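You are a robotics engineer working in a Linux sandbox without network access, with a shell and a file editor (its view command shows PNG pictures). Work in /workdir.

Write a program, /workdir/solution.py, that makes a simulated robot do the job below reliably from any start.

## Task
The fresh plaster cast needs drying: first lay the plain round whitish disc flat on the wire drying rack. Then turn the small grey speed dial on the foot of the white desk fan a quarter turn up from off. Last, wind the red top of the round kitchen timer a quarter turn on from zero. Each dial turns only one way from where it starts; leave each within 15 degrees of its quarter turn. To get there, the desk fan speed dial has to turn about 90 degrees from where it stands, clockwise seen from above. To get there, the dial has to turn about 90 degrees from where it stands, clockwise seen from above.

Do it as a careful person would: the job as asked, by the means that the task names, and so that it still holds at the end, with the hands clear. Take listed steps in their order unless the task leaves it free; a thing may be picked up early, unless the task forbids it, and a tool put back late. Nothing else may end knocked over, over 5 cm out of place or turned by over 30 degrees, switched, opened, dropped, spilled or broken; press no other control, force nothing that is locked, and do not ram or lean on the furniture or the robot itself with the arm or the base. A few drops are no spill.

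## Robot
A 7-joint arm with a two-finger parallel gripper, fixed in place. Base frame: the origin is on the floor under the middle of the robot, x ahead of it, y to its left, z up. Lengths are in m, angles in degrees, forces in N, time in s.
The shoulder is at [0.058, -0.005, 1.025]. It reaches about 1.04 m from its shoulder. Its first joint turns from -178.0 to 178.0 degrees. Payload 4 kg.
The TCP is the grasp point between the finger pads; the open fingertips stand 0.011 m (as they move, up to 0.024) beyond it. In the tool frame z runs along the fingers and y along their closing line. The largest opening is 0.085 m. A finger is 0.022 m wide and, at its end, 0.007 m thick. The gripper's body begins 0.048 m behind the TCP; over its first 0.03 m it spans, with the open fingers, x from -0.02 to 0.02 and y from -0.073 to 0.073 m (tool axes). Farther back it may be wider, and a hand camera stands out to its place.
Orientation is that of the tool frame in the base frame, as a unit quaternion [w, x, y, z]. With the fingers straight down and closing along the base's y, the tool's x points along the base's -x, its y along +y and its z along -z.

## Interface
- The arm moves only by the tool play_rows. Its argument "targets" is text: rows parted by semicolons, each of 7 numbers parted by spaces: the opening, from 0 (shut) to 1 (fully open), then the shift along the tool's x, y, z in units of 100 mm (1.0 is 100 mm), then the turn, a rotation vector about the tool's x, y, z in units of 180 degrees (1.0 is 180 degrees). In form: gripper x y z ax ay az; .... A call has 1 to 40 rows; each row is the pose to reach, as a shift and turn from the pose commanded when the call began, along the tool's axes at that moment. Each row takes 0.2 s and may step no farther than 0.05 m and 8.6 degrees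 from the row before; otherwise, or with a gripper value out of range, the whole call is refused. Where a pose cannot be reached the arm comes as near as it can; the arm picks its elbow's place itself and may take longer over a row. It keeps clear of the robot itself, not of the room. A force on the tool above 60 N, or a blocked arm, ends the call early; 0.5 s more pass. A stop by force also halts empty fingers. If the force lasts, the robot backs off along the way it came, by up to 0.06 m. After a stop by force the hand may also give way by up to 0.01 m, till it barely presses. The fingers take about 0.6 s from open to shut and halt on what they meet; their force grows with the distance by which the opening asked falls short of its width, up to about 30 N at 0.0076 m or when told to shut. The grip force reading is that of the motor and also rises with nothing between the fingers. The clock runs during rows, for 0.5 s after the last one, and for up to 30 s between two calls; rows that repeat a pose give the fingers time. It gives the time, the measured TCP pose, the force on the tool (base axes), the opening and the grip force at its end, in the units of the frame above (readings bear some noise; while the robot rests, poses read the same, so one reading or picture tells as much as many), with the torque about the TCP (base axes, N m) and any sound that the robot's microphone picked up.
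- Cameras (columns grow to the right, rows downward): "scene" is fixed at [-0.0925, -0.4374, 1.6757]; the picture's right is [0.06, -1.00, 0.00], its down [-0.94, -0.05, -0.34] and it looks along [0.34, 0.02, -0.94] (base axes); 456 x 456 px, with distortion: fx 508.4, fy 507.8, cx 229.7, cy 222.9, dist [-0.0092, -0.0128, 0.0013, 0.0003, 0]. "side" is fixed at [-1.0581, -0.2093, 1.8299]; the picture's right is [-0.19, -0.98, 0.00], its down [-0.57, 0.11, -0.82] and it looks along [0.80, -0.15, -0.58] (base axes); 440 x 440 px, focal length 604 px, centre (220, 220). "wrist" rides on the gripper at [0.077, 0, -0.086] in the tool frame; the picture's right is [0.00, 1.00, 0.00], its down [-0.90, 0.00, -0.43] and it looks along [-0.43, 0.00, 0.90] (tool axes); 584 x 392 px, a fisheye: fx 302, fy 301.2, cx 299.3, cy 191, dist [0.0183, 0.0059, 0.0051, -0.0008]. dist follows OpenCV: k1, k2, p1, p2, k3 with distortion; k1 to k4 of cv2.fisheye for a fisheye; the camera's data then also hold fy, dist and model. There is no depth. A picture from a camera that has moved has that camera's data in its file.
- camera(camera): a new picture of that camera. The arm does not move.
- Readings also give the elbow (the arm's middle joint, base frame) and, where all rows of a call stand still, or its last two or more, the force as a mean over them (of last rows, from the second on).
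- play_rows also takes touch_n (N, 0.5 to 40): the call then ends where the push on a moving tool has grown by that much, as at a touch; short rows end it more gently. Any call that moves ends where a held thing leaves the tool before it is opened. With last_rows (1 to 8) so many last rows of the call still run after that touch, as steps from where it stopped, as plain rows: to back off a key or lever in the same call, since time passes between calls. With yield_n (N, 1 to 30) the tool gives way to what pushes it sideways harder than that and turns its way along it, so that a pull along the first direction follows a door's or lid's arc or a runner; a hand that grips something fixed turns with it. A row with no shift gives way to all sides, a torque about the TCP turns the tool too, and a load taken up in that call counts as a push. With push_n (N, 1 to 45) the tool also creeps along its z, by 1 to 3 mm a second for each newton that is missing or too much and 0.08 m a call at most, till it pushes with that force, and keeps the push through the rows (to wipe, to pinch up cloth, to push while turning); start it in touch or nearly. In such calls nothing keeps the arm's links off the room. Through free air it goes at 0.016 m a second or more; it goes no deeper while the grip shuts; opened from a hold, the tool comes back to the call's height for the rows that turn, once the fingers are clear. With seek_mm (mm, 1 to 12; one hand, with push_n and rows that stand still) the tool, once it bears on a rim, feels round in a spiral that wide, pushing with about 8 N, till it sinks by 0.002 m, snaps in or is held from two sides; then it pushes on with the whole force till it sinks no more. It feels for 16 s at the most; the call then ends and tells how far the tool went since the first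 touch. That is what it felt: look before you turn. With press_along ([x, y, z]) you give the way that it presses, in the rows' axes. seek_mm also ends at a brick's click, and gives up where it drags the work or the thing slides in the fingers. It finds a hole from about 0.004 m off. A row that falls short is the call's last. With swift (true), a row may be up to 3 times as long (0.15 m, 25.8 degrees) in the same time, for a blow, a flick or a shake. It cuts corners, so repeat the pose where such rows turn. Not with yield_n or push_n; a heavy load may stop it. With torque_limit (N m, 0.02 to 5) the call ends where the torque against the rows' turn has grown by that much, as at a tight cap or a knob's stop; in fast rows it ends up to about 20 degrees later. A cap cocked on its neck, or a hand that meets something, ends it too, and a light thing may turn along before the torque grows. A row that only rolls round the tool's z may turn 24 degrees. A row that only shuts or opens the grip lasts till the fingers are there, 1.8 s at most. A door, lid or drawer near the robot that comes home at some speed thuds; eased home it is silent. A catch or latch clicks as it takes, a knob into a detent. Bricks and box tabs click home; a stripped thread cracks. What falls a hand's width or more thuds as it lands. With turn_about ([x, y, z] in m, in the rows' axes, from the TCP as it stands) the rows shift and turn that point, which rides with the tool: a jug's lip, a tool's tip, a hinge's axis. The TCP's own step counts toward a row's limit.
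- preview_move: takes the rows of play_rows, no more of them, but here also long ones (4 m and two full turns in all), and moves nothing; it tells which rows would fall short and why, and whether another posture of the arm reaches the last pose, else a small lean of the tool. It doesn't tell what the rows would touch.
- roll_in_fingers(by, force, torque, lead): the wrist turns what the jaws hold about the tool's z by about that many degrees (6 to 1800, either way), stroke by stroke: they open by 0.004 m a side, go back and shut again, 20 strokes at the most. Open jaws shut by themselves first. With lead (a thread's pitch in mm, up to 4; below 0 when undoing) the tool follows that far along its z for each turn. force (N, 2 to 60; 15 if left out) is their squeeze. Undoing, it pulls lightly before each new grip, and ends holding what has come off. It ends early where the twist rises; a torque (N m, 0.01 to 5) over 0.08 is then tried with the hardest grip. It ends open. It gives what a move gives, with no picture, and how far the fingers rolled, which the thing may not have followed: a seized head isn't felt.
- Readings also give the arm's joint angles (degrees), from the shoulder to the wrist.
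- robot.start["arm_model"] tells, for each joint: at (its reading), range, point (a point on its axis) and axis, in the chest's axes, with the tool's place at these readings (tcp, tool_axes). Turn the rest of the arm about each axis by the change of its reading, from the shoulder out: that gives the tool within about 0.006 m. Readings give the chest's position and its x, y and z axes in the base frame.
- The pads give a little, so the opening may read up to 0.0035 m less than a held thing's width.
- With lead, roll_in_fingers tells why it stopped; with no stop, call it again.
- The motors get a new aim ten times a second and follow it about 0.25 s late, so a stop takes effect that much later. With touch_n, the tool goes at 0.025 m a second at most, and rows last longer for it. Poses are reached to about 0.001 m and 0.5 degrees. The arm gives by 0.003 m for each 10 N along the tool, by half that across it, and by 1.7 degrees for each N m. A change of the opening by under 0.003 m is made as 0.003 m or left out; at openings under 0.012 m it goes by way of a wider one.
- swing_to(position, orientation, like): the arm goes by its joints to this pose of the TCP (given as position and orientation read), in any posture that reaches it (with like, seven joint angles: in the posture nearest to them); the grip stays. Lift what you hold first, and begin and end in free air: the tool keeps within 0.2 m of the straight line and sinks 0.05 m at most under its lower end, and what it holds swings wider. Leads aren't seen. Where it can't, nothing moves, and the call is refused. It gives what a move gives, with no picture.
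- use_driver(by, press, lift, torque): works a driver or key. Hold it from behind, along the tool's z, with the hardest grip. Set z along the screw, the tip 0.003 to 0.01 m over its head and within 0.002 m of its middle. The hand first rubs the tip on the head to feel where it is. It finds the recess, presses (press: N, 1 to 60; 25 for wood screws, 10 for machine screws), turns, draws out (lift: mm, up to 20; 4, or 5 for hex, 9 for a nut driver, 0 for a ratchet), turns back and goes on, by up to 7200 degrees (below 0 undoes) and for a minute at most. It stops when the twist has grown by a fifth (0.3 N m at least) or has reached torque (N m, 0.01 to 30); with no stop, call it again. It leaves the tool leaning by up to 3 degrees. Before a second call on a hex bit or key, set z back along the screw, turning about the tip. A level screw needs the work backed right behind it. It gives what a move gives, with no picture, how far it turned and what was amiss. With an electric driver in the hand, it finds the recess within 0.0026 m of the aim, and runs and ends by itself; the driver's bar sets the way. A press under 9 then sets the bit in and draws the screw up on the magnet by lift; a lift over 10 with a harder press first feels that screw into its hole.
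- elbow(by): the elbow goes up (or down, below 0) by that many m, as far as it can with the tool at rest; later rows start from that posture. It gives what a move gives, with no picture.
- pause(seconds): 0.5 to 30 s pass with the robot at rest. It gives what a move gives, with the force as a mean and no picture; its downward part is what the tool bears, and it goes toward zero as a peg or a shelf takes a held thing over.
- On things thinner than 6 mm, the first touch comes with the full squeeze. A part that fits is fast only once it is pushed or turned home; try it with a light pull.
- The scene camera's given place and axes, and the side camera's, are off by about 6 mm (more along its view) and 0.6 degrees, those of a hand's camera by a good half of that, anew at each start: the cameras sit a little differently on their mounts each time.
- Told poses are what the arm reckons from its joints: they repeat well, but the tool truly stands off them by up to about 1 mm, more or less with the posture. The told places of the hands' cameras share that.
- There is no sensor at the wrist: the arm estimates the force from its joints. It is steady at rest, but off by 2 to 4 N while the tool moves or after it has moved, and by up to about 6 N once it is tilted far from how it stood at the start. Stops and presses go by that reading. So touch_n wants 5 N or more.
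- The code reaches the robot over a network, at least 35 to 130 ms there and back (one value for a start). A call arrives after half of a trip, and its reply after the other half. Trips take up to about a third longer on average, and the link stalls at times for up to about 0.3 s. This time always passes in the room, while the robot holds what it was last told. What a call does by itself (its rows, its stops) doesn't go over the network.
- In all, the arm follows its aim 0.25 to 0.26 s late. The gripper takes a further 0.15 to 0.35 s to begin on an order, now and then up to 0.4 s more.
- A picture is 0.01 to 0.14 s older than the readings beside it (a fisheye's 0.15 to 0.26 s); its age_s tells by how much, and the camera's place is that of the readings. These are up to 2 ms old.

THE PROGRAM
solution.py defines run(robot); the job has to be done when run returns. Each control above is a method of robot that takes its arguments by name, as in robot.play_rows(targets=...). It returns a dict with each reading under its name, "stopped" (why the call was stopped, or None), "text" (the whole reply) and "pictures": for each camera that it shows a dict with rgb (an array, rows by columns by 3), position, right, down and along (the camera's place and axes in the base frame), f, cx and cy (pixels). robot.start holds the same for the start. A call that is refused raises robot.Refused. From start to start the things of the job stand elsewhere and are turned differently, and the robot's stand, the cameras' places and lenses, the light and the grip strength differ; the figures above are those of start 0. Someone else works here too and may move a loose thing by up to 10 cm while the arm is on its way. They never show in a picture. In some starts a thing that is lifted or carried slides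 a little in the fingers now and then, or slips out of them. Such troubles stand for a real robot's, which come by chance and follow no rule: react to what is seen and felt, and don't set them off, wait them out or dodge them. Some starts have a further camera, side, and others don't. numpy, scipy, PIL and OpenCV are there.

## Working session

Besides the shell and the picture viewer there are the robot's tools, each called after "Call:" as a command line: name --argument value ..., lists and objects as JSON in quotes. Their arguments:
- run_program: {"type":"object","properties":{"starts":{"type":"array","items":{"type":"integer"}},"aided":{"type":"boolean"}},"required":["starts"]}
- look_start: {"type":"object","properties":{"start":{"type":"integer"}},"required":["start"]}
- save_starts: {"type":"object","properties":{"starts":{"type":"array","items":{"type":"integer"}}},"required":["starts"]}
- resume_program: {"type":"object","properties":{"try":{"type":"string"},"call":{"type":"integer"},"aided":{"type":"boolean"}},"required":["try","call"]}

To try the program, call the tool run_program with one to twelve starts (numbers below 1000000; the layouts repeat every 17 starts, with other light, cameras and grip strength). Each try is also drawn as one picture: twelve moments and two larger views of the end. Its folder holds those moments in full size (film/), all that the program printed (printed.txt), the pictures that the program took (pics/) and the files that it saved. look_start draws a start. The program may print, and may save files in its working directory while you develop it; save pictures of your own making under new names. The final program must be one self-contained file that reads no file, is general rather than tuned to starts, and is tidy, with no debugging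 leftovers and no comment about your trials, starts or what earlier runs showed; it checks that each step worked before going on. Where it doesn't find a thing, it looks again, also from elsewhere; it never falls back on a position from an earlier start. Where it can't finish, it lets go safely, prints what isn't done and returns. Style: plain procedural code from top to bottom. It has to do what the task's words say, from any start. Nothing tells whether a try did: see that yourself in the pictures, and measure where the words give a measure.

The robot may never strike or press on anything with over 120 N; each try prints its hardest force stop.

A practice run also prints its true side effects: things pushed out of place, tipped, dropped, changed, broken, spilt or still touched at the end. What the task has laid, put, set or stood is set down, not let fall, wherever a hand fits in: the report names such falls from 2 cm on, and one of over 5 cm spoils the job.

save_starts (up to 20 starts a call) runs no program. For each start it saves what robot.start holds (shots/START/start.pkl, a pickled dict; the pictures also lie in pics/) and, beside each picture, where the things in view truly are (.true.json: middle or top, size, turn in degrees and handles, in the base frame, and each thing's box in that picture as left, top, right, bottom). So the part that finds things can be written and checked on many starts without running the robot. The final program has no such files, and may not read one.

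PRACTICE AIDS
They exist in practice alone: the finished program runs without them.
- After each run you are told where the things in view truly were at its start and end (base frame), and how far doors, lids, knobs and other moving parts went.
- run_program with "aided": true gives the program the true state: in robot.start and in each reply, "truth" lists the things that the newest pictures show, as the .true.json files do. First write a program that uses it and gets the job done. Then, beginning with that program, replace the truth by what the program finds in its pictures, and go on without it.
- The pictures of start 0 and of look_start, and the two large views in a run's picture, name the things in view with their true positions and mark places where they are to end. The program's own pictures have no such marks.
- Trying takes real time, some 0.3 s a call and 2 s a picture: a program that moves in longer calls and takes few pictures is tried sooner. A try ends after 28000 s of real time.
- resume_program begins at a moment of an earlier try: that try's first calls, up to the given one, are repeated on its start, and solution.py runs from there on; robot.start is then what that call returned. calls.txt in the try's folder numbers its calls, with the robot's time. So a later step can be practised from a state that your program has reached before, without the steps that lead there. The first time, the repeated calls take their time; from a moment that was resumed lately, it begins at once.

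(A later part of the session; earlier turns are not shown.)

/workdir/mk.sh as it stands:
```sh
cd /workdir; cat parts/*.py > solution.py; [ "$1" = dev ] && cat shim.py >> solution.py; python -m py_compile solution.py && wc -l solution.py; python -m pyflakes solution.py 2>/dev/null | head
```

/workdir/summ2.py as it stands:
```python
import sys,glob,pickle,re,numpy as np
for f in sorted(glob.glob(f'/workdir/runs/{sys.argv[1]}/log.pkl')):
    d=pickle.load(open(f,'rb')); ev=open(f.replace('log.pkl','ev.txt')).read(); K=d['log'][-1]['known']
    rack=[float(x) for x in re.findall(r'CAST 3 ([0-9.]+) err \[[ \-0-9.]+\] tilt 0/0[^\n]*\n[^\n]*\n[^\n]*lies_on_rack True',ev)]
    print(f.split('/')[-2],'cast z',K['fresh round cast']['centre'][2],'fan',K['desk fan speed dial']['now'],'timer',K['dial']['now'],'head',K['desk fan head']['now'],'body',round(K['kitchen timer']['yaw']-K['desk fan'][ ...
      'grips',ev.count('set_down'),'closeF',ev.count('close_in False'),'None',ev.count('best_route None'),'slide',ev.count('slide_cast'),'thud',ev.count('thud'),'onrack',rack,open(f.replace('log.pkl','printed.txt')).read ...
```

```bash
cd /workdir && python summ2.py '032*'; grep -E "MOVED|left the tool" runs/032*/ev.txt | cut -c1-150; python gaps.py '032*'; sh mk.sh; grep -n -i -E "truth|shim|pickle|_D\b" solution.py; cp solution.py solution_clean_v3.py; md5sum solution.py
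```

```text
032_start2009 cast z 0.779 fan 90.9 timer 90.6 head 0.2 body -1 grips 1 closeF 0 None 0 slide 0 thud 0 onrack [0.474] 
032_start204 cast z 0.779 fan 90.2 timer 92.2 head 0.2 body 0 grips 1 closeF 0 None 0 slide 0 thud 0 onrack [0.575] 
032_start207 cast z 0.779 fan 89.9 timer 90.5 head 0.2 body -1 grips 1 closeF 0 None 0 slide 0 thud 0 onrack [0.456] 
032_start209 cast z 0.779 fan 89.8 timer 91.4 head 0.2 body -1 grips 2 closeF 0 None 0 slide 0 thud 0 onrack [0.418] 
032_start218 cast z 0.779 fan 90.7 timer 89.3 head 0.2 body -129 grips 1 closeF 0 None 0 slide 0 thud 0 onrack [0.368] 
runs/032_start209/ev.txt: 10  73.1 STOP stopped in row 7: the held thing left the tool; the commanded pose is  [0.1, -2.1, -1.7]
runs/032_start218/ev.txt: -1   0.0 MOVED mixing cup [0.322, -0.499, 0.79] [0.265, -0.407, 0.79]
runs/032_start218/ev.txt: -1   0.0 MOVED mixing cup [0.265, -0.407, 0.79] [0.322, -0.499, 0.79]
runs/032_start218/ev.txt: -1   1.0 MOVED mixing cup [0.322, -0.499, 0.79] [0.265, -0.407, 0.79]
runs/032_start218/ev.txt: 17 166.2 MOVED mixing cup [0.265, -0.407, 0.79] [0.322, -0.499, 0.79]
032_start2009 square mould 12@219s; kitchen scale 22@201s
032_start204 square mould 13@197s; vibrating table 17@59s; kitchen scale 22@197s
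032_start207 square mould 13@216s; kitchen scale 23@220s; alginate jar lid 24@67s; vibrating table 29@56s
032_start209 square mould 15@252s; vibrating table 21@66s; kitchen scale 24@252s
032_start218 powder spoon 12@60s; round mould 25@242s
1191 solution.py
ef6866f95d4e95e952e54a209481a377  solution.py
```

Call:
run_program --starts '[2012,2013,2014,2015,2016,2017,2018,2019,2020,2021,2022,2023]'

```text
start 2012: the program ran to its end; ended at 252 s after 147 calls; force stops 0; side effects: none; picture: runs/033_start2012/film.png
truly, at the start (base frame, m): fresh round cast middle [0.679, -0.374, 0.748], turned -87.0 degrees; drying rack top [0.375, -0.311, 0.771], turned 45.0 degrees; desk fan speed dial middle [0.515, -0.242, 0.781], turned to 0.0 degrees (shut 0.0, open 120.0); dial middle [0.436, -0.526, 0.788], turned to 0.0 degrees (shut 0.0, open 355.0); desk fan vanes middle [0.525, -0.231, 1.006], turned to -0.0 degrees (shut 0.0, open 360.0); desk fan head middle [0.576, -0.181, 1.006], turned to 0.0 degrees (shut 0.0, open 25.0); alginate jar lid middle [0.216, -0.428, 0.842], turned 45.0 degrees; drying rack middle [0.374, -0.311, 0.756], turned 45.0 degrees; alginate jar middle [0.216, -0.428, 0.792], turned 45.0 degrees; powder spoon middle [0.325, -0.488, 0.749], turned 49.0 degrees; plaster jar lid middle [0.134, -0.509, 0.842], turned 45.0 degrees; desk fan middle [0.559, -0.198, 0.876], turned 45.0 degrees; kitchen timer middle [0.436, -0.526, 0.757], turned 45.0 degrees; mixing stick middle [0.216, -0.579, 0.811], turned 45.0 degrees; mixing stick middle [0.232, -0.595, 0.811], turned 45.0 degrees; square mould middle [0.505, -0.499, 0.755], turned 53.0 degrees
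truly, at the end (base frame, m): fresh round cast middle [0.351, -0.291, 0.779], turned -73.0 degrees; drying rack top [0.375, -0.311, 0.771], turned 45.0 degrees; desk fan speed dial middle [0.515, -0.242, 0.781], turned to 90.3 degrees (shut 0.0, open 120.0); dial middle [0.437, -0.527, 0.788], turned to 91.5 degrees (shut 0.0, open 355.0); desk fan vanes middle [0.525, -0.231, 1.006], turned to 22449.1 degrees (shut 0.0, open 360.0); drying rack middle [0.374, -0.311, 0.756], turned 45.0 degrees; alginate jar lid middle [0.216, -0.428, 0.842], turned 45.0 degrees; desk fan head middle [0.576, -0.181, 1.006], turned to 0.2 degrees (shut 0.0, open 25.0); alginate jar middle [0.216, -0.428, 0.792], turned 45.0 degrees; powder spoon middle [0.325, -0.488, 0.749], turned 49.0 degrees; desk fan middle [0.559, -0.198, 0.876], turned 45.0 degrees; kitchen timer middle [0.437, -0.527, 0.757], turned 44.0 degrees; plaster jar lid middle [0.134, -0.509, 0.842], turned 45.0 degrees; square mould middle [0.505, -0.499, 0.755], turned 53.0 degrees; mixing stick middle [0.216, -0.579, 0.811], turned 45.0 degrees; plaster jar middle [0.134, -0.509, 0.792], turned 45.0 degrees
truly, parts that move: desk fan speed dial turns from 0 (shut) to 120 (open) degrees: 0 at the start, 0 to 90.3 on the way, 90.3 at the end; dial turns from 0 (shut) to 355 (open) degrees: 0 at the start, 0 to 93.2 on the way, 91.5 at the end; desk fan vanes turns from 0 (shut) to 360 (open) degrees: -0 at the start, -0 to 22449.1 on the way, 22449.1 at the end; desk fan head turns from 0 (shut) to 25 (open) degrees: 0 at the start, 0 to 0.2 on the way, 0.2 at the end; vibrator plate slides from 0 (shut) to 3 (open) mm: -0 at the start, -0 to -0 on the way, -0 at the end; kitchen scale tare button slides from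 0 (shut) to 2 (open) mm: -0 at the start, -0 to -0 on the way, -0 at the end; vibrator speed dial turns from -80 (shut) to 80 (open) degrees: -80 at the start, -80 to -80 on the way, -80 at the end

start 2013: the program ran to its end; ended at 320 s after 195 calls; force stops 0; side effects: none; picture: runs/033_start2013/film.png
truly, at the start (base frame, m): fresh round cast middle [0.085, -0.575, 0.748], turned 0.0 degrees; drying rack top [0.095, -0.435, 0.771], turned 0.0 degrees; desk fan speed dial middle [0.243, -0.485, 0.781], turned to 0.0 degrees (shut 0.0, open 120.0); dial middle [0.163, -0.658, 0.788], turned to 0.0 degrees (shut 0.0, open 355.0); desk fan head middle [0.33, -0.485, 1.006], turned to 0.0 degrees (shut 0.0, open 25.0); desk fan vanes middle [0.258, -0.485, 1.006], turned to -0.0 degrees (shut 0.0, open 360.0); desk fan middle [0.305, -0.485, 0.876], turned 0.0 degrees; desk fan plug middle [0.476, -0.6, 0.9], turned -90.0 degrees; desk fan cord middle [0.448, -0.572, 0.777]; drying rack middle [0.095, -0.434, 0.756], turned 0.0 degrees
truly, at the end (base frame, m): fresh round cast middle [0.093, -0.404, 0.779], turned 4.0 degrees; drying rack top [0.095, -0.435, 0.771], turned 0.0 degrees; desk fan speed dial middle [0.243, -0.485, 0.781], turned to 89.9 degrees (shut 0.0, open 120.0); dial middle [0.164, -0.657, 0.788], turned to 91.8 degrees (shut 0.0, open 355.0); desk fan vanes middle [0.258, -0.485, 1.006], turned to 20882.8 degrees (shut 0.0, open 360.0); drying rack middle [0.095, -0.434, 0.756], turned 0.0 degrees; alginate jar lid middle [-0.1, -0.405, 0.842], turned 0.0 degrees; desk fan head middle [0.33, -0.485, 1.006], turned to 0.2 degrees (shut 0.0, open 25.0); alginate jar middle [-0.1, -0.405, 0.792],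 turned 0.0 degrees; powder spoon middle [-0.065, -0.525, 0.749], turned 4.0 degrees; desk fan middle [0.305, -0.485, 0.876], turned 0.0 degrees; plaster jar lid middle [-0.215, -0.405, 0.842], turned 0.0 degrees; kitchen timer middle [0.164, -0.657, 0.757], turned -9.0 degrees; square mould middle [0.055, -0.66, 0.755], turned 8.0 degrees; mixing stick middle [-0.206, -0.512, 0.811], turned 0.0 degrees; plaster jar middle [-0.215, -0.405, 0.792], turned 0.0 degrees
truly, parts that move: desk fan speed dial turns from 0 (shut) to 120 (open) degrees: 0 at the start, 0 to 89.9 on the way, 89.9 at the end; dial turns from 0 (shut) to 355 (open) degrees: 0 at the start, 0 to 93.9 on the way, 91.8 at the end; desk fan head turns from 0 (shut) to 25 (open) degrees: 0 at the start, 0 to 0.2 on the way, 0.2 at the end; desk fan vanes turns from 0 (shut) to 360 (open) degrees: -0 at the start, -0 to 20882.8 on the way, 20882.8 at the end; kitchen scale tare button slides from 0 (shut) to 2 (open) mm: -0 at the start, -0 to -0 on the way, -0 at the end; vibrator plate slides from 0 (shut) to 3 (open) mm: -0 at the start, -0 to -0 on the way, -0 at the end

start 2014: the program ran to its end; ended at 227 s after 132 calls; force stops 0; side effects: none; picture: runs/033_start2014/film.png
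truly, at the start (base frame, m): fresh round cast middle [0.186, -0.677, 0.748], turned -128.0 degrees; drying rack top [0.095, -0.435, 0.771], turned 0.0 degrees; desk fan speed dial middle [0.243, -0.485, 0.781], turned to 0.0 degrees (shut 0.0, open 120.0); dial middle [-0.014, -0.63, 0.788], turned to 0.0 degrees (shut 0.0, open 355.0); desk fan vanes middle [0.258, -0.485, 1.006], turned to -0.0 degrees (shut 0.0, open 360.0); desk fan head middle [0.33, -0.485, 1.006], turned to 0.0 degrees (shut 0.0, open 25.0); drying rack middle [0.095, -0.434, 0.756], turned 0.0 degrees; alginate jar lid middle [-0.1, -0.405, 0.842], turned 0.0 degrees; desk fan middle [0.305, -0.485, 0.876], turned 0.0 degrees; alginate jar middle [-0.1, -0.405, 0.792], turned 0.0 degrees; powder spoon middle [-0.065, -0.525, 0.749], turned 4.0 degrees; kitchen timer middle [-0.014, -0.63, 0.757], turned 0.0 degrees; square mould middle [0.055, -0.66, 0.755], turned 8.0 degrees; plaster jar lid middle [-0.215, -0.405, 0.842], turned 0.0 degrees; desk fan plug middle [0.476, -0.6, 0.9], turned -90.0 degrees; mixing stick middle [-0.206, -0.512, 0.811], turned 0.0 degrees
truly, at the end (base frame, m): fresh round cast middle [0.092, -0.403, 0.779], turned -83.0 degrees; drying rack top [0.095, -0.435, 0.771], turned 0.0 degrees; desk fan speed dial middle [0.243, -0.485, 0.781], turned to 90.9 degrees (shut 0.0, open 120.0); dial middle [-0.013, -0.632, 0.788], turned to 92.4 degrees (shut 0.0, open 355.0); desk fan vanes middle [0.258, -0.485, 1.006], turned to 21792.1 degrees (shut 0.0, open 360.0); drying rack middle [0.095, -0.434, 0.756], turned 0.0 degrees; alginate jar lid middle [-0.1, -0.405, 0.842], turned 0.0 degrees; desk fan head middle [0.33, -0.485, 1.006], turned to 0.2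 degrees (shut 0.0, open 25.0); alginate jar middle [-0.1, -0.405, 0.792], turned 0.0 degrees; powder spoon middle [-0.065, -0.525, 0.749], turned 4.0 degrees; desk fan middle [0.305, -0.485, 0.876], turned 0.0 degrees; plaster jar lid middle [-0.215, -0.405, 0.842], turned 0.0 degrees; kitchen timer middle [-0.013, -0.632, 0.757], turned 0.0 degrees; square mould middle [0.055, -0.66, 0.755], turned 8.0 degrees; mixing stick middle [-0.206, -0.512, 0.811], turned 0.0 degrees; plaster jar middle [-0.215, -0.405, 0.792], turned 0.0 degrees
truly, parts that move: desk fan speed dial turns from 0 (shut) to 120 (open) degrees: 0 at the start, 0 to 90.9 on the way, 90.9 at the end; dial turns from 0 (shut) to 355 (open) degrees: 0 at the start, 0 to 94.4 on the way, 92.4 at the end; desk fan vanes turns from 0 (shut) to 360 (open) degrees: -0 at the start, -0 to 21792.1 on the way, 21792.1 at the end; desk fan head turns from 0 (shut) to 25 (open) degrees: 0 at the start, 0 to 0.2 on the way, 0.2 at the end; vibrator plate slides from 0 (shut) to 3 (open) mm: -0 at the start, -0 to -0 on the way, -0 at the end; kitchen scale tare button slides from 0 (shut) to 2 (open) mm: -0 at the start, -0 to -0 on the way, -0 at the end

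start 2015: the program ran to its end; ended at 267 s after 171 calls; force stops 0; side effects: none; picture: runs/033_start2015/film.png
truly, at the start (base frame, m): fresh round cast middle [0.205, -0.755, 0.748], turned 91.0 degrees; drying rack top [0.095, -0.485, 0.771], turned 0.0 degrees; desk fan speed dial middle [0.243, -0.535, 0.781], turned to 0.0 degrees (shut 0.0, open 120.0); dial middle [-0.014, -0.68, 0.788], turned to 0.0 degrees (shut 0.0, open 355.0); desk fan vanes middle [0.258, -0.535, 1.006], turned to -0.0 degrees (shut 0.0, open 360.0); alginate jar lid middle [-0.1, -0.455, 0.842], turned 0.0 degrees; desk fan head middle [0.33, -0.535, 1.006], turned to 0.0 degrees (shut 0.0, open 25.0); alginate jar middle [-0.1, -0.455, 0.792], turned 0.0 degrees; drying rack middle [0.095, -0.484, 0.756], turned 0.0 degrees; plaster jar lid middle [-0.215, -0.455, 0.842], turned 0.0 degrees; plaster jar middle [-0.215, -0.455, 0.792], turned 0.0 degrees; powder spoon middle [-0.065, -0.575, 0.749], turned 4.0 degrees; mixing stick middle [-0.206, -0.562, 0.811], turned 0.0 degrees
truly, at the end (base frame, m): fresh round cast middle [0.094, -0.454, 0.779], turned -177.0 degrees; drying rack top [0.095, -0.485, 0.771], turned 0.0 degrees; desk fan speed dial middle [0.243, -0.534, 0.781], turned to 89.5 degrees (shut 0.0, open 120.0); dial middle [-0.013, -0.68, 0.788], turned to 90.0 degrees (shut 0.0, open 355.0); desk fan vanes middle [0.258, -0.534, 1.006], turned to 21236.9 degrees (shut 0.0, open 360.0); drying rack middle [0.095, -0.484, 0.756], turned 0.0 degrees; alginate jar lid middle [-0.1, -0.455, 0.842], turned 0.0 degrees; desk fan head middle [0.329, -0.535, 1.006], turned to 0.2 degrees (shut 0.0, open 25.0); alginate jar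 middle [-0.1, -0.455, 0.792], turned 0.0 degrees; powder spoon middle [-0.065, -0.575, 0.749], turned 4.0 degrees; desk fan middle [0.305, -0.535, 0.876], turned 0.0 degrees; kitchen timer middle [-0.013, -0.68, 0.757], turned -2.0 degrees; plaster jar lid middle [-0.215, -0.455, 0.842], turned 0.0 degrees; square mould middle [0.055, -0.71, 0.755], turned 8.0 degrees; mixing stick middle [-0.206, -0.562, 0.811], turned 0.0 degrees; plaster jar middle [-0.215, -0.455, 0.792], turned 0.0 degrees
truly, parts that move: desk fan speed dial turns from 0 (shut) to 120 (open) degrees: 0 at the start, 0 to 89.5 on the way, 89.5 at the end; dial turns from 0 (shut) to 355 (open) degrees: 0 at the start, 0 to 92.9 on the way, 90 at the end; desk fan vanes turns from 0 (shut) to 360 (open) degrees: -0 at the start, -0 to 21236.9 on the way, 21236.9 at the end; desk fan head turns from 0 (shut) to 25 (open) degrees: 0 at the start, 0 to 0.2 on the way, 0.2 at the end; vibrator plate slides from 0 (shut) to 3 (open) mm: -0 at the start, -0 to -0 on the way, -0 at the end; kitchen scale tare button slides from 0 (shut) to 2 (open) mm: -0 at the start, -0 to -0 on the way, -0 at the end

start 2016: the program ran to its end; ended at 218 s after 132 calls; force stops 0; side effects: none; picture: runs/033_start2016/film.png
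truly, at the start (base frame, m): fresh round cast middle [0.263, -0.65, 0.748], turned -17.0 degrees; drying rack top [0.145, -0.435, 0.771], turned 0.0 degrees; desk fan speed dial middle [0.293, -0.485, 0.781], turned to 0.0 degrees (shut 0.0, open 120.0); dial middle [0.036, -0.63, 0.788], turned to 0.0 degrees (shut 0.0, open 355.0); alginate jar lid middle [-0.05, -0.405, 0.842], turned 0.0 degrees; plaster jar lid middle [-0.165, -0.405, 0.842], turned 0.0 degrees; mixing stick middle [-0.156, -0.512, 0.811], turned 0.0 degrees; mixing stick middle [-0.156, -0.535, 0.811], turned 0.0 degrees; alginate jar middle [-0.05, -0.405, 0.792], turned 0.0 degrees; plaster jar middle [-0.165, -0.405, 0.792], turned 0.0 degrees; mixing stick middle [-0.156, -0.558, 0.811], turned 0.0 degrees; stick pot middle [-0.17, -0.535, 0.782], turned 0.0 degrees; water jug middle [-0.305, -0.43, 0.812], turned -160.0 degrees; powder spoon middle [-0.015, -0.525, 0.749], turned 4.0 degrees; drying rack middle [0.145, -0.434, 0.756], turned 0.0 degrees; mixing cup middle [-0.3, -0.575, 0.79], turned 0.0 degrees
truly, at the end (base frame, m): fresh round cast middle [0.147, -0.404, 0.779], turned 13.0 degrees; drying rack top [0.145, -0.435, 0.771], turned 0.0 degrees; desk fan speed dial middle [0.293, -0.485, 0.781], turned to 88.7 degrees (shut 0.0, open 120.0); dial middle [0.036, -0.629, 0.788], turned to 91.7 degrees (shut 0.0, open 355.0); desk fan vanes middle [0.308, -0.485, 1.006], turned to 21894.6 degrees (shut 0.0, open 360.0); drying rack middle [0.145, -0.434, 0.756], turned 0.0 degrees; alginate jar lid middle [-0.05, -0.405, 0.842], turned 0.0 degrees; desk fan head middle [0.379, -0.485, 1.006], turned to 0.2 degrees (shut 0.0, open 25.0); alginate jar middle [-0.05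, -0.405, 0.792], turned 0.0 degrees; powder spoon middle [-0.015, -0.525, 0.749], turned 4.0 degrees; desk fan middle [0.355, -0.485, 0.876], turned 0.0 degrees; kitchen timer middle [0.036, -0.629, 0.757], turned -1.0 degrees; plaster jar lid middle [-0.165, -0.405, 0.842], turned 0.0 degrees; square mould middle [0.105, -0.66, 0.755], turned 8.0 degrees; mixing stick middle [-0.156, -0.512, 0.811], turned 0.0 degrees; plaster jar middle [-0.165, -0.405, 0.792], turned 0.0 degrees
truly, parts that move: desk fan speed dial turns from 0 (shut) to 120 (open) degrees: 0 at the start, 0 to 88.8 on the way, 88.7 at the end; dial turns from 0 (shut) to 355 (open) degrees: 0 at the start, 0 to 93.2 on the way, 91.7 at the end; desk fan vanes turns from 0 (shut) to 360 (open) degrees: -0 at the start, -0 to 21894.6 on the way, 21894.6 at the end; desk fan head turns from 0 (shut) to 25 (open) degrees: 0 at the start, 0 to 0.2 on the way, 0.2 at the end; vibrator plate slides from 0 (shut) to 3 (open) mm: -0 at the start, -0 to -0 on the way, -0 at the end; kitchen scale tare button slides from 0 (shut) to 2 (open) mm: -0 at the start, -0 to -0 on the way, -0 at the end

start 2017: the program ran to its end; ended at 228 s after 129 calls; force stops 0; side effects: none; picture: runs/033_start2017/film.png
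truly, at the start (base frame, m): fresh round cast middle [0.195, -0.698, 0.748], turned -123.0 degrees; drying rack top [0.095, -0.435, 0.771], turned 0.0 degrees; desk fan speed dial middle [0.243, -0.485, 0.781], turned to 0.0 degrees (shut 0.0, open 120.0); dial middle [-0.014, -0.63, 0.788], turned to 0.0 degrees (shut 0.0, open 355.0); alginate jar lid middle [-0.1, -0.405, 0.842], turned 0.0 degrees; plaster jar lid middle [-0.215, -0.405, 0.842], turned 0.0 degrees; alginate jar middle [-0.1, -0.405, 0.792], turned 0.0 degrees; plaster jar middle [-0.215, -0.405, 0.792], turned 0.0 degrees; mixing stick middle [-0.206, -0.512, 0.811], turned 0.0 degrees; mixing stick middle [-0.206, -0.535, 0.811], turned 0.0 degrees; mixing stick middle [-0.206, -0.558, 0.811], turned 0.0 degrees; water jug middle [-0.355, -0.43, 0.812], turned -160.0 degrees; stick pot middle [-0.22, -0.535, 0.782], turned 0.0 degrees; desk fan vanes middle [0.258, -0.485, 1.006], turned to -0.0 degrees (shut 0.0, open 360.0); powder spoon middle [-0.065, -0.525, 0.749], turned 4.0 degrees; drying rack middle [0.095, -0.434, 0.756], turned 0.0 degrees
truly, at the end (base frame, m): fresh round cast middle [0.095, -0.405, 0.779], turned -48.0 degrees; drying rack top [0.095, -0.435, 0.771], turned 0.0 degrees; desk fan speed dial middle [0.243, -0.485, 0.781], turned to 90.6 degrees (shut 0.0, open 120.0); dial middle [-0.014, -0.631, 0.788], turned to 92.6 degrees (shut 0.0, open 355.0); desk fan vanes middle [0.258, -0.485, 1.006], turned to 22853.9 degrees (shut 0.0, open 360.0); drying rack middle [0.095, -0.434, 0.756], turned 0.0 degrees; alginate jar lid middle [-0.1, -0.405, 0.842], turned 0.0 degrees; desk fan head middle [0.33, -0.485, 1.006], turned to 0.2 degrees (shut 0.0, open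 25.0); alginate jar middle [-0.1, -0.405, 0.792], turned 0.0 degrees; powder spoon middle [-0.065, -0.525, 0.749], turned 4.0 degrees; desk fan middle [0.305, -0.485, 0.876], turned 0.0 degrees; kitchen timer middle [-0.014, -0.631, 0.757], turned 0.0 degrees; plaster jar lid middle [-0.215, -0.405, 0.842], turned 0.0 degrees; square mould middle [0.055, -0.66, 0.755], turned 8.0 degrees; mixing stick middle [-0.206, -0.512, 0.811], turned 0.0 degrees; mixing stick middle [-0.206, -0.535, 0.811], turned 0.0 degrees
truly, parts that move: desk fan speed dial turns from 0 (shut) to 120 (open) degrees: 0 at the start, 0 to 90.6 on the way, 90.6 at the end; dial turns from 0 (shut) to 355 (open) degrees: 0 at the start, 0 to 94.1 on the way, 92.6 at the end; desk fan vanes turns from 0 (shut) to 360 (open) degrees: -0 at the start, -0 to 22853.9 on the way, 22853.9 at the end; desk fan head turns from 0 (shut) to 25 (open) degrees: 0 at the start, 0 to 0.2 on the way, 0.2 at the end; vibrator plate slides from 0 (shut) to 3 (open) mm: -0 at the start, -0 to -0 on the way, -0 at the end; kitchen scale tare button slides from 0 (shut) to 2 (open) mm: -0 at the start, -0 to -0 on the way, -0 at the end

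start 2018: the program ran to its end; ended at 297 s after 199 calls; force stops 0; side effects: none; picture: runs/033_start2018/film.png
truly, at the start (base frame, m): fresh round cast middle [0.085, -0.625, 0.748], turned 0.0 degrees; drying rack top [0.095, -0.485, 0.771], turned 0.0 degrees; desk fan speed dial middle [0.243, -0.535, 0.781], turned to 0.0 degrees (shut 0.0, open 120.0); dial middle [0.191, -0.741, 0.788], turned to 0.0 degrees (shut 0.0, open 355.0); desk fan head middle [0.33, -0.535, 1.006], turned to 0.0 degrees (shut 0.0, open 25.0); desk fan vanes middle [0.258, -0.535, 1.006], turned to -0.0 degrees (shut 0.0, open 360.0); desk fan middle [0.305, -0.535, 0.876], turned 0.0 degrees; desk fan plug middle [0.476, -0.65, 0.9], turned -90.0 degrees; drying rack middle [0.095, -0.484, 0.756], turned 0.0 degrees; desk fan cord middle [0.448, -0.622, 0.777]
truly, at the end (base frame, m): fresh round cast middle [0.096, -0.455, 0.779], turned 0.0 degrees; drying rack top [0.095, -0.485, 0.771], turned 0.0 degrees; desk fan speed dial middle [0.243, -0.535, 0.781], turned to 90.8 degrees (shut 0.0, open 120.0); dial middle [0.196, -0.745, 0.788], turned to 91.7 degrees (shut 0.0, open 355.0); alginate jar lid middle [-0.1, -0.455, 0.842], turned 0.0 degrees; drying rack middle [0.095, -0.484, 0.756], turned 0.0 degrees; desk fan vanes middle [0.258, -0.535, 1.006], turned to 22753.0 degrees (shut 0.0, open 360.0); alginate jar middle [-0.1, -0.455, 0.792], turned 0.0 degrees; powder spoon middle [-0.065, -0.575, 0.749], turned 4.0 degrees; desk fan head middle [0.33, -0.535, 1.006], turned to 0.2 degrees (shut 0.0, open 25.0); plaster jar lid middle [-0.215, -0.455, 0.842], turned 0.0 degrees; plaster jar middle [-0.215, -0.455, 0.792], turned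 0.0 degrees; mixing stick middle [-0.206, -0.562, 0.811], turned 0.0 degrees; desk fan middle [0.305, -0.535, 0.876], turned 0.0 degrees; mixing stick middle [-0.206, -0.585, 0.811], turned 0.0 degrees; mixing stick middle [-0.206, -0.608, 0.811], turned 0.0 degrees
truly, parts that move: desk fan speed dial turns from 0 (shut) to 120 (open) degrees: 0 at the start, 0 to 90.9 on the way, 90.8 at the end; dial turns from 0 (shut) to 355 (open) degrees: 0 at the start, 0 to 93.4 on the way, 91.7 at the end; desk fan head turns from 0 (shut) to 25 (open) degrees: 0 at the start, 0 to 0.2 on the way, 0.2 at the end; desk fan vanes turns from 0 (shut) to 360 (open) degrees: -0 at the start, -0 to 22753 on the way, 22753 at the end; kitchen scale tare button slides from 0 (shut) to 2 (open) mm: -0 at the start, -0 to -0 on the way, -0 at the end; vibrator plate slides from 0 (shut) to 3 (open) mm: -0 at the start, -0 to -0 on the way, -0 at the end

start 2019: the program ran to its end; ended at 264 s after 165 calls; force stops 0; side effects: none; picture: runs/033_start2019/film.png
truly, at the start (base frame, m): fresh round cast middle [0.337, -0.67, 0.748], turned 68.0 degrees; drying rack top [0.145, -0.435, 0.771], turned 0.0 degrees; desk fan speed dial middle [0.293, -0.485, 0.781], turned to 0.0 degrees (shut 0.0, open 120.0); dial middle [0.224, -0.705, 0.788], turned to 0.0 degrees (shut 0.0, open 355.0); alginate jar lid middle [-0.05, -0.405, 0.842], turned 0.0 degrees; plaster jar lid middle [-0.165, -0.405, 0.842], turned 0.0 degrees; alginate jar middle [-0.05, -0.405, 0.792], turned 0.0 degrees; mixing stick middle [-0.156, -0.512, 0.811], turned 0.0 degrees; mixing stick middle [-0.156, -0.535, 0.811], turned 0.0 degrees; mixing stick middle [-0.156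, -0.558, 0.811], turned 0.0 degrees; powder spoon middle [-0.015, -0.525, 0.749], turned 4.0 degrees; plaster jar middle [-0.165, -0.405, 0.792], turned 0.0 degrees; stick pot middle [-0.17, -0.535, 0.782], turned 0.0 degrees; drying rack middle [0.145, -0.434, 0.756], turned 0.0 degrees; desk fan vanes middle [0.308, -0.485, 1.006], turned to -0.0 degrees (shut 0.0, open 360.0); water jug middle [-0.305, -0.43, 0.812], turned -160.0 degrees
truly, at the end (base frame, m): fresh round cast middle [0.147, -0.405, 0.779], turned 83.0 degrees; drying rack top [0.145, -0.435, 0.771], turned 0.0 degrees; desk fan speed dial middle [0.293, -0.485, 0.781], turned to 90.0 degrees (shut 0.0, open 120.0); dial middle [0.226, -0.705, 0.788], turned to 90.4 degrees (shut 0.0, open 355.0); desk fan vanes middle [0.308, -0.485, 1.006], turned to 21387.1 degrees (shut 0.0, open 360.0); drying rack middle [0.145, -0.434, 0.756], turned 0.0 degrees; alginate jar lid middle [-0.05, -0.405, 0.842], turned 0.0 degrees; desk fan head middle [0.38, -0.485, 1.006], turned to 0.2 degrees (shut 0.0, open 25.0); alginate jar middle [-0.05, -0.405, 0.792], turned 0.0 degrees; powder spoon middle [-0.015, -0.525, 0.749], turned 4.0 degrees; desk fan middle [0.355, -0.485, 0.876], turned 0.0 degrees; plaster jar lid middle [-0.165, -0.405, 0.842], turned 0.0 degrees; square mould middle [0.105, -0.66, 0.755], turned 8.0 degrees; mixing stick middle [-0.156, -0.512, 0.811], turned 0.0 degrees; mixing stick middle [-0.156, -0.535, 0.811], turned 0.0 degrees; plaster jar middle [-0.165, -0.405, 0.792], turned 0.0 degrees
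truly, parts that move: desk fan speed dial turns from 0 (shut) to 120 (open) degrees: 0 at the start, 0 to 90 on the way, 90 at the end; dial turns from 0 (shut) to 355 (open) degrees: 0 at the start, 0 to 92.7 on the way, 90.4 at the end; desk fan vanes turns from 0 (shut) to 360 (open) degrees: -0 at the start, -0 to 21387.1 on the way, 21387.1 at the end; desk fan head turns from 0 (shut) to 25 (open) degrees: 0 at the start, 0 to 0.2 on the way, 0.2 at the end; vibrator plate slides from 0 (shut) to 3 (open) mm: -0 at the start, -0 to -0 on the way, -0 at the end; kitchen scale tare button slides from 0 (shut) to 2 (open) mm: -0 at the start, -0 to -0 on the way, -0 at the end

start 2020: the program did not end by itself; ended at 172 s after 102 calls; force stops 0; side effects: none; picture: runs/033_start2020/film.png
truly, at the start (base frame, m): fresh round cast middle [0.573, -0.099, 0.748], turned 45.0 degrees; drying rack top [0.481, 0.007, 0.771], turned 45.0 degrees; desk fan speed dial middle [0.621, 0.076, 0.781], turned to 0.0 degrees (shut 0.0, open 120.0); dial middle [0.732, -0.36, 0.788], turned to 0.0 degrees (shut 0.0, open 355.0); desk fan vanes middle [0.632, 0.087, 1.006], turned to -0.0 degrees (shut 0.0, open 360.0); alginate jar lid middle [0.322, -0.11, 0.842], turned 45.0 degrees; drying rack middle [0.48, 0.007, 0.756], turned 45.0 degrees; alginate jar middle [0.322, -0.11, 0.792], turned 45.0 degrees; desk fan head middle [0.682, 0.137, 1.006], turned to 0.0 degrees (shut 0.0, open 25.0); powder spoon middle [0.431, -0.17, 0.749], turned 49.0 degrees; plaster jar lid middle [0.24, -0.191, 0.842], turned 45.0 degrees; mixing stick middle [0.322, -0.261, 0.811], turned 45.0 degrees; mixing stick middle [0.338, -0.277, 0.811],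 turned 45.0 degrees; mixing stick middle [0.355, -0.293, 0.811], turned 45.0 degrees; square mould middle [0.612, -0.18, 0.755], turned 53.0 degrees; plaster jar middle [0.24, -0.191, 0.792], turned 45.0 degrees
truly, at the end (base frame, m): fresh round cast middle [0.46, 0.025, 0.779], turned 29.0 degrees; drying rack top [0.481, 0.007, 0.771], turned 45.0 degrees; desk fan speed dial middle [0.621, 0.076, 0.781], turned to 89.5 degrees (shut 0.0, open 120.0); dial middle [0.732, -0.36, 0.788], turned to 0.0 degrees (shut 0.0, open 355.0); kitchen scale tare button middle [0.623, -0.376, 0.759], slid to -0.0 (shut 0.0, open 0.002); kitchen scale middle [0.523, -0.354, 0.749], turned 45.0 degrees; kitchen timer middle [0.732, -0.36, 0.757], turned -82.0 degrees; round mould middle [0.682, -0.265, 0.755], turned 45.0 degrees; mixing stick middle [0.355, -0.293, 0.811], turned 45.0 degrees; square mould middle [0.612, -0.18, 0.755], turned 53.0 degrees; mixing stick middle [0.338, -0.277, 0.811], turned 45.0 degrees; mixing cup middle [0.322, -0.499, 0.79], turned 45.0 degrees; mixing stick middle [0.322, -0.261, 0.811], turned 45.0 degrees; stick pot middle [0.329, -0.286, 0.782], turned 45.0 degrees; powder spoon middle [0.431, -0.17, 0.749], turned 49.0 degrees; vibrator plate middle [0.873, -0.166, 0.827], slid to -0.0 (shut 0.0, open 0.003)
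truly, parts that move: desk fan speed dial turns from 0 (shut) to 120 (open) degrees: 0 at the start, 0 to 89.5 on the way, 89.5 at the end; dial turns from 0 (shut) to 355 (open) degrees: 0 at the start, 0 to 0 on the way, 0 at the end; desk fan vanes turns from 0 (shut) to 360 (open) degrees: -0 at the start, -0 to 21236.9 on the way, 21236.9 at the end; desk fan head turns from 0 (shut) to 25 (open) degrees: 0 at the start, 0 to 0.2 on the way, 0.2 at the end; kitchen scale tare button slides from 0 (shut) to 2 (open) mm: -0 at the start, -0 to -0 on the way, -0 at the end; vibrator plate slides from 0 (shut) to 3 (open) mm: -0 at the start, -0 to -0 on the way, -0 at the end; vibrator speed dial turns from -80 (shut) to 80 (open) degrees: -80 at the start, -80 to -80 on the way, -80 at the end

start 2021: the program ran to its end; ended at 279 s after 165 calls; force stops 0; side effects: none; picture: runs/033_start2021/film.png
truly, at the start (base frame, m): fresh round cast middle [0.575, -0.433, 0.748], turned -141.0 degrees; drying rack top [0.375, -0.311, 0.771], turned 45.0 degrees; desk fan speed dial middle [0.515, -0.242, 0.781], turned to 0.0 degrees (shut 0.0, open 120.0); dial middle [0.436, -0.526, 0.788], turned to 0.0 degrees (shut 0.0, open 355.0); desk fan head middle [0.576, -0.181, 1.006], turned to 0.0 degrees (shut 0.0, open 25.0); desk fan vanes middle [0.525, -0.231, 1.006], turned to -0.0 degrees (shut 0.0, open 360.0); desk fan middle [0.559, -0.198, 0.876], turned 45.0 degrees; desk fan plug middle [0.761, -0.158, 0.9], turned -45.0 degrees; drying rack middle [0.374, -0.311, 0.756], turned 45.0 degrees; desk fan cord middle [0.721, -0.158, 0.777]
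truly, at the end (base frame, m): fresh round cast middle [0.353, -0.292, 0.779], turned -141.0 degrees; drying rack top [0.375, -0.311, 0.771], turned 45.0 degrees; desk fan speed dial middle [0.515, -0.242, 0.781], turned to 88.9 degrees (shut 0.0, open 120.0); dial middle [0.433, -0.525, 0.788], turned to 90.4 degrees (shut 0.0, open 355.0); desk fan vanes middle [0.525, -0.231, 1.006], turned to 22095.1 degrees (shut 0.0, open 360.0); drying rack middle [0.374, -0.311, 0.756], turned 45.0 degrees; alginate jar lid middle [0.216, -0.428, 0.842], turned 45.0 degrees; desk fan head middle [0.576, -0.181, 1.006], turned to 0.2 degrees (shut 0.0, open 25.0); alginate jar middle [0.216, -0.428, 0.792], turned 45.0 degrees; powder spoon middle [0.325, -0.488, 0.749], turned 49.0 degrees; desk fan middle [0.558, -0.198, 0.876], turned 45.0 degrees; kitchen timer middle [0.433, -0.525, 0.757], turned 43.0 degrees; plaster jar lid middle [0.134, -0.509, 0.842], turned 45.0 degrees; square mould middle [0.505, -0.499, 0.755], turned 53.0 degrees; mixing stick middle [0.216, -0.579, 0.811], turned 45.0 degrees; plaster jar middle [0.134, -0.509, 0.792], turned 45.0 degrees
truly, parts that move: desk fan speed dial turns from 0 (shut) to 120 (open) degrees: 0 at the start, 0 to 88.9 on the way, 88.9 at the end; dial turns from 0 (shut) to 355 (open) degrees: 0 at the start, 0 to 91.4 on the way, 90.4 at the end; desk fan head turns from 0 (shut) to 25 (open) degrees: 0 at the start, 0 to 0.2 on the way, 0.2 at the end; desk fan vanes turns from 0 (shut) to 360 (open) degrees: -0 at the start, -0 to 22095.1 on the way, 22095.1 at the end; vibrator plate slides from 0 (shut) to 3 (open) mm: -0 at the start, -0 to -0 on the way, -0 at the end; kitchen scale tare button slides from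 0 (shut) to 2 (open) mm: -0 at the start, -0 to -0 on the way, -0 at the end

start 2022: the program ran to its end; ended at 198 s after 122 calls; force stops 0; side effects: none; picture: runs/033_start2022/film.png
truly, at the start (base frame, m): fresh round cast middle [0.085, -0.575, 0.748], turned 0.0 degrees; drying rack top [0.095, -0.435, 0.771], turned 0.0 degrees; desk fan speed dial middle [0.243, -0.485, 0.781], turned to 0.0 degrees (shut 0.0, open 120.0); dial middle [0.15, -0.664, 0.788], turned to 0.0 degrees (shut 0.0, open 355.0); desk fan head middle [0.33, -0.485, 1.006], turned to 0.0 degrees (shut 0.0, open 25.0); desk fan vanes middle [0.258, -0.485, 1.006], turned to -0.0 degrees (shut 0.0, open 360.0)
truly, at the end (base frame, m): fresh round cast middle [0.095, -0.401, 0.779], turned 0.0 degrees; drying rack top [0.095, -0.435, 0.771], turned 0.0 degrees; desk fan speed dial middle [0.243, -0.485, 0.781], turned to 90.4 degrees (shut 0.0, open 120.0); dial middle [0.152, -0.664, 0.788], turned to 92.1 degrees (shut 0.0, open 355.0); desk fan vanes middle [0.258, -0.485, 1.006], turned to 20832.6 degrees (shut 0.0, open 360.0); drying rack middle [0.095, -0.434, 0.756], turned 0.0 degrees; alginate jar lid middle [-0.1, -0.405, 0.842], turned 0.0 degrees; desk fan head middle [0.33, -0.485, 1.006], turned to 0.2 degrees (shut 0.0, open 25.0); alginate jar middle [-0.1, -0.405, 0.792], turned 0.0 degrees; powder spoon middle [-0.065, -0.525, 0.749], turned 4.0 degrees; desk fan middle [0.305, -0.485, 0.876], turned 0.0 degrees; plaster jar lid middle [-0.215, -0.405, 0.842], turned 0.0 degrees; square mould middle [0.055, -0.66, 0.755], turned 8.0 degrees; kitchen timer middle [0.152, -0.664, 0.757], turned -14.0 degrees; mixing stick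 middle [-0.206, -0.512, 0.811], turned 0.0 degrees; plaster jar middle [-0.215, -0.405, 0.792], turned 0.0 degrees
truly, parts that move: desk fan speed dial turns from 0 (shut) to 120 (open) degrees: 0 at the start, 0 to 90.4 on the way, 90.4 at the end; dial turns from 0 (shut) to 355 (open) degrees: 0 at the start, 0 to 93.5 on the way, 92.1 at the end; desk fan head turns from 0 (shut) to 25 (open) degrees: 0 at the start, 0 to 0.2 on the way, 0.2 at the end; desk fan vanes turns from 0 (shut) to 360 (open) degrees: -0 at the start, -0 to 20832.6 on the way, 20832.6 at the end; kitchen scale tare button slides from 0 (shut) to 2 (open) mm: -0 at the start, -0 to -0 on the way, -0 at the end; vibrator plate slides from 0 (shut) to 3 (open) mm: -0 at the start, -0 to -0 on the way, -0 at the end; vibrator speed dial turns from -80 (shut) to 80 (open) degrees: -80 at the start, -80 to -80 on the way, -80 at the end

start 2023: the program ran to its end; ended at 233 s after 141 calls; force stops 0; side effects: none; picture: runs/033_start2023/film.png
truly, at the start (base frame, m): fresh round cast middle [0.185, -0.663, 0.748], turned -173.0 degrees; drying rack top [0.095, -0.435, 0.771], turned 0.0 degrees; desk fan speed dial middle [0.243, -0.485, 0.781], turned to 0.0 degrees (shut 0.0, open 120.0); dial middle [-0.014, -0.63, 0.788], turned to 0.0 degrees (shut 0.0, open 355.0); alginate jar lid middle [-0.1, -0.405, 0.842], turned 0.0 degrees; plaster jar lid middle [-0.215, -0.405, 0.842], turned 0.0 degrees; alginate jar middle [-0.1, -0.405, 0.792], turned 0.0 degrees; plaster jar middle [-0.215, -0.405, 0.792], turned 0.0 degrees; mixing stick middle [-0.206, -0.512, 0.811], turned 0.0 degrees; mixing stick middle [-0.206, -0.535, 0.811], turned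 0.0 degrees; mixing stick middle [-0.206, -0.558, 0.811], turned 0.0 degrees; water jug middle [-0.355, -0.43, 0.812], turned -160.0 degrees; stick pot middle [-0.22, -0.535, 0.782], turned 0.0 degrees; powder spoon middle [-0.065, -0.525, 0.749], turned 4.0 degrees; drying rack middle [0.095, -0.434, 0.756], turned 0.0 degrees; desk fan vanes middle [0.258, -0.485, 1.006], turned to -0.0 degrees (shut 0.0, open 360.0)
truly, at the end (base frame, m): fresh round cast middle [0.092, -0.404, 0.779], turned -173.0 degrees; drying rack top [0.095, -0.435, 0.771], turned 0.0 degrees; desk fan speed dial middle [0.243, -0.485, 0.781], turned to 89.8 degrees (shut 0.0, open 120.0); dial middle [-0.014, -0.629, 0.788], turned to 91.0 degrees (shut 0.0, open 355.0); desk fan vanes middle [0.258, -0.485, 1.006], turned to 21286.8 degrees (shut 0.0, open 360.0); drying rack middle [0.095, -0.434, 0.756], turned 0.0 degrees; alginate jar lid middle [-0.1, -0.405, 0.842], turned 0.0 degrees; desk fan head middle [0.33, -0.485, 1.006], turned to 0.2 degrees (shut 0.0, open 25.0); alginate jar middle [-0.1, -0.405, 0.792], turned 0.0 degrees; powder spoon middle [-0.065, -0.525, 0.749], turned 4.0 degrees; desk fan middle [0.305, -0.485, 0.876], turned 0.0 degrees; kitchen timer middle [-0.014, -0.629, 0.757], turned -1.0 degrees; plaster jar lid middle [-0.215, -0.405, 0.842], turned 0.0 degrees; square mould middle [0.055, -0.66, 0.755], turned 8.0 degrees; mixing stick middle [-0.206, -0.512, 0.811], turned 0.0 degrees; plaster jar middle [-0.215, -0.405, 0.792], turned 0.0 degrees
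truly, parts that move: desk fan speed dial turns from 0 (shut) to 120 (open) degrees: 0 at the start, 0 to 89.8 on the way, 89.8 at the end; dial turns from 0 (shut) to 355 (open) degrees: 0 at the start, 0 to 92.6 on the way, 91 at the end; desk fan vanes turns from 0 (shut) to 360 (open) degrees: -0 at the start, -0 to 21286.8 on the way, 21286.8 at the end; desk fan head turns from 0 (shut) to 25 (open) degrees: 0 at the start, 0 to 0.2 on the way, 0.2 at the end; vibrator plate slides from 0 (shut) to 3 (open) mm: -0 at the start, -0 to -0 on the way, -0 at the end; kitchen scale tare button slides from 0 (shut) to 2 (open) mm: -0 at the start, -0 to -0 on the way, -0 at the end
```

```bash
cd /workdir && ls -la --time-style=full-iso runs/033_start2020 | cut -c30-; cat runs/033_start2020/printed.txt | tail -20; tail -8 runs/033_start2020/calls.txt; ls runs/033_start2020/pics | grep png | tail -4; free -m; ulimit -a | grep -E "mem|cpu"
```

```text
 4096 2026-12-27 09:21:16.371290932 +0000 .
 4096 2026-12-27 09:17:21.767281036 +0000 ..
 1928 1970-01-01 00:00:00.000000000 +0000 calls.txt
 4096 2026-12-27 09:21:15.855290910 +0000 film
70220 1970-01-01 00:00:00.000000000 +0000 film.png
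 4096 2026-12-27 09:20:57.412701776 +0000 pics
    0 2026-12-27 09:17:21.781754995 +0000 printed.txt
59407 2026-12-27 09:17:21.456903073 +0000 solution.py
95 162.8 s camera
96 165.8 s play_rows
97 167.3 s elbow
98 168.4 s pause
99 168.5 s camera
100 171.1 s play_rows
101 172.2 s pause
102 172.3 s camera
110_wrist.png
117_wrist.png
121_wrist.png
125_wrist.png
               total        used        free      shared  buff/cache   available
Mem:            3984         369        3315          13         525        3615
Swap:              0           0           0
max locked memory           (kbytes, -l) 8192
max memory size             (kbytes, -m) unlimited
cpu time                   (seconds, -t) unlimited
virtual memory              (kbytes, -v) unlimited
```

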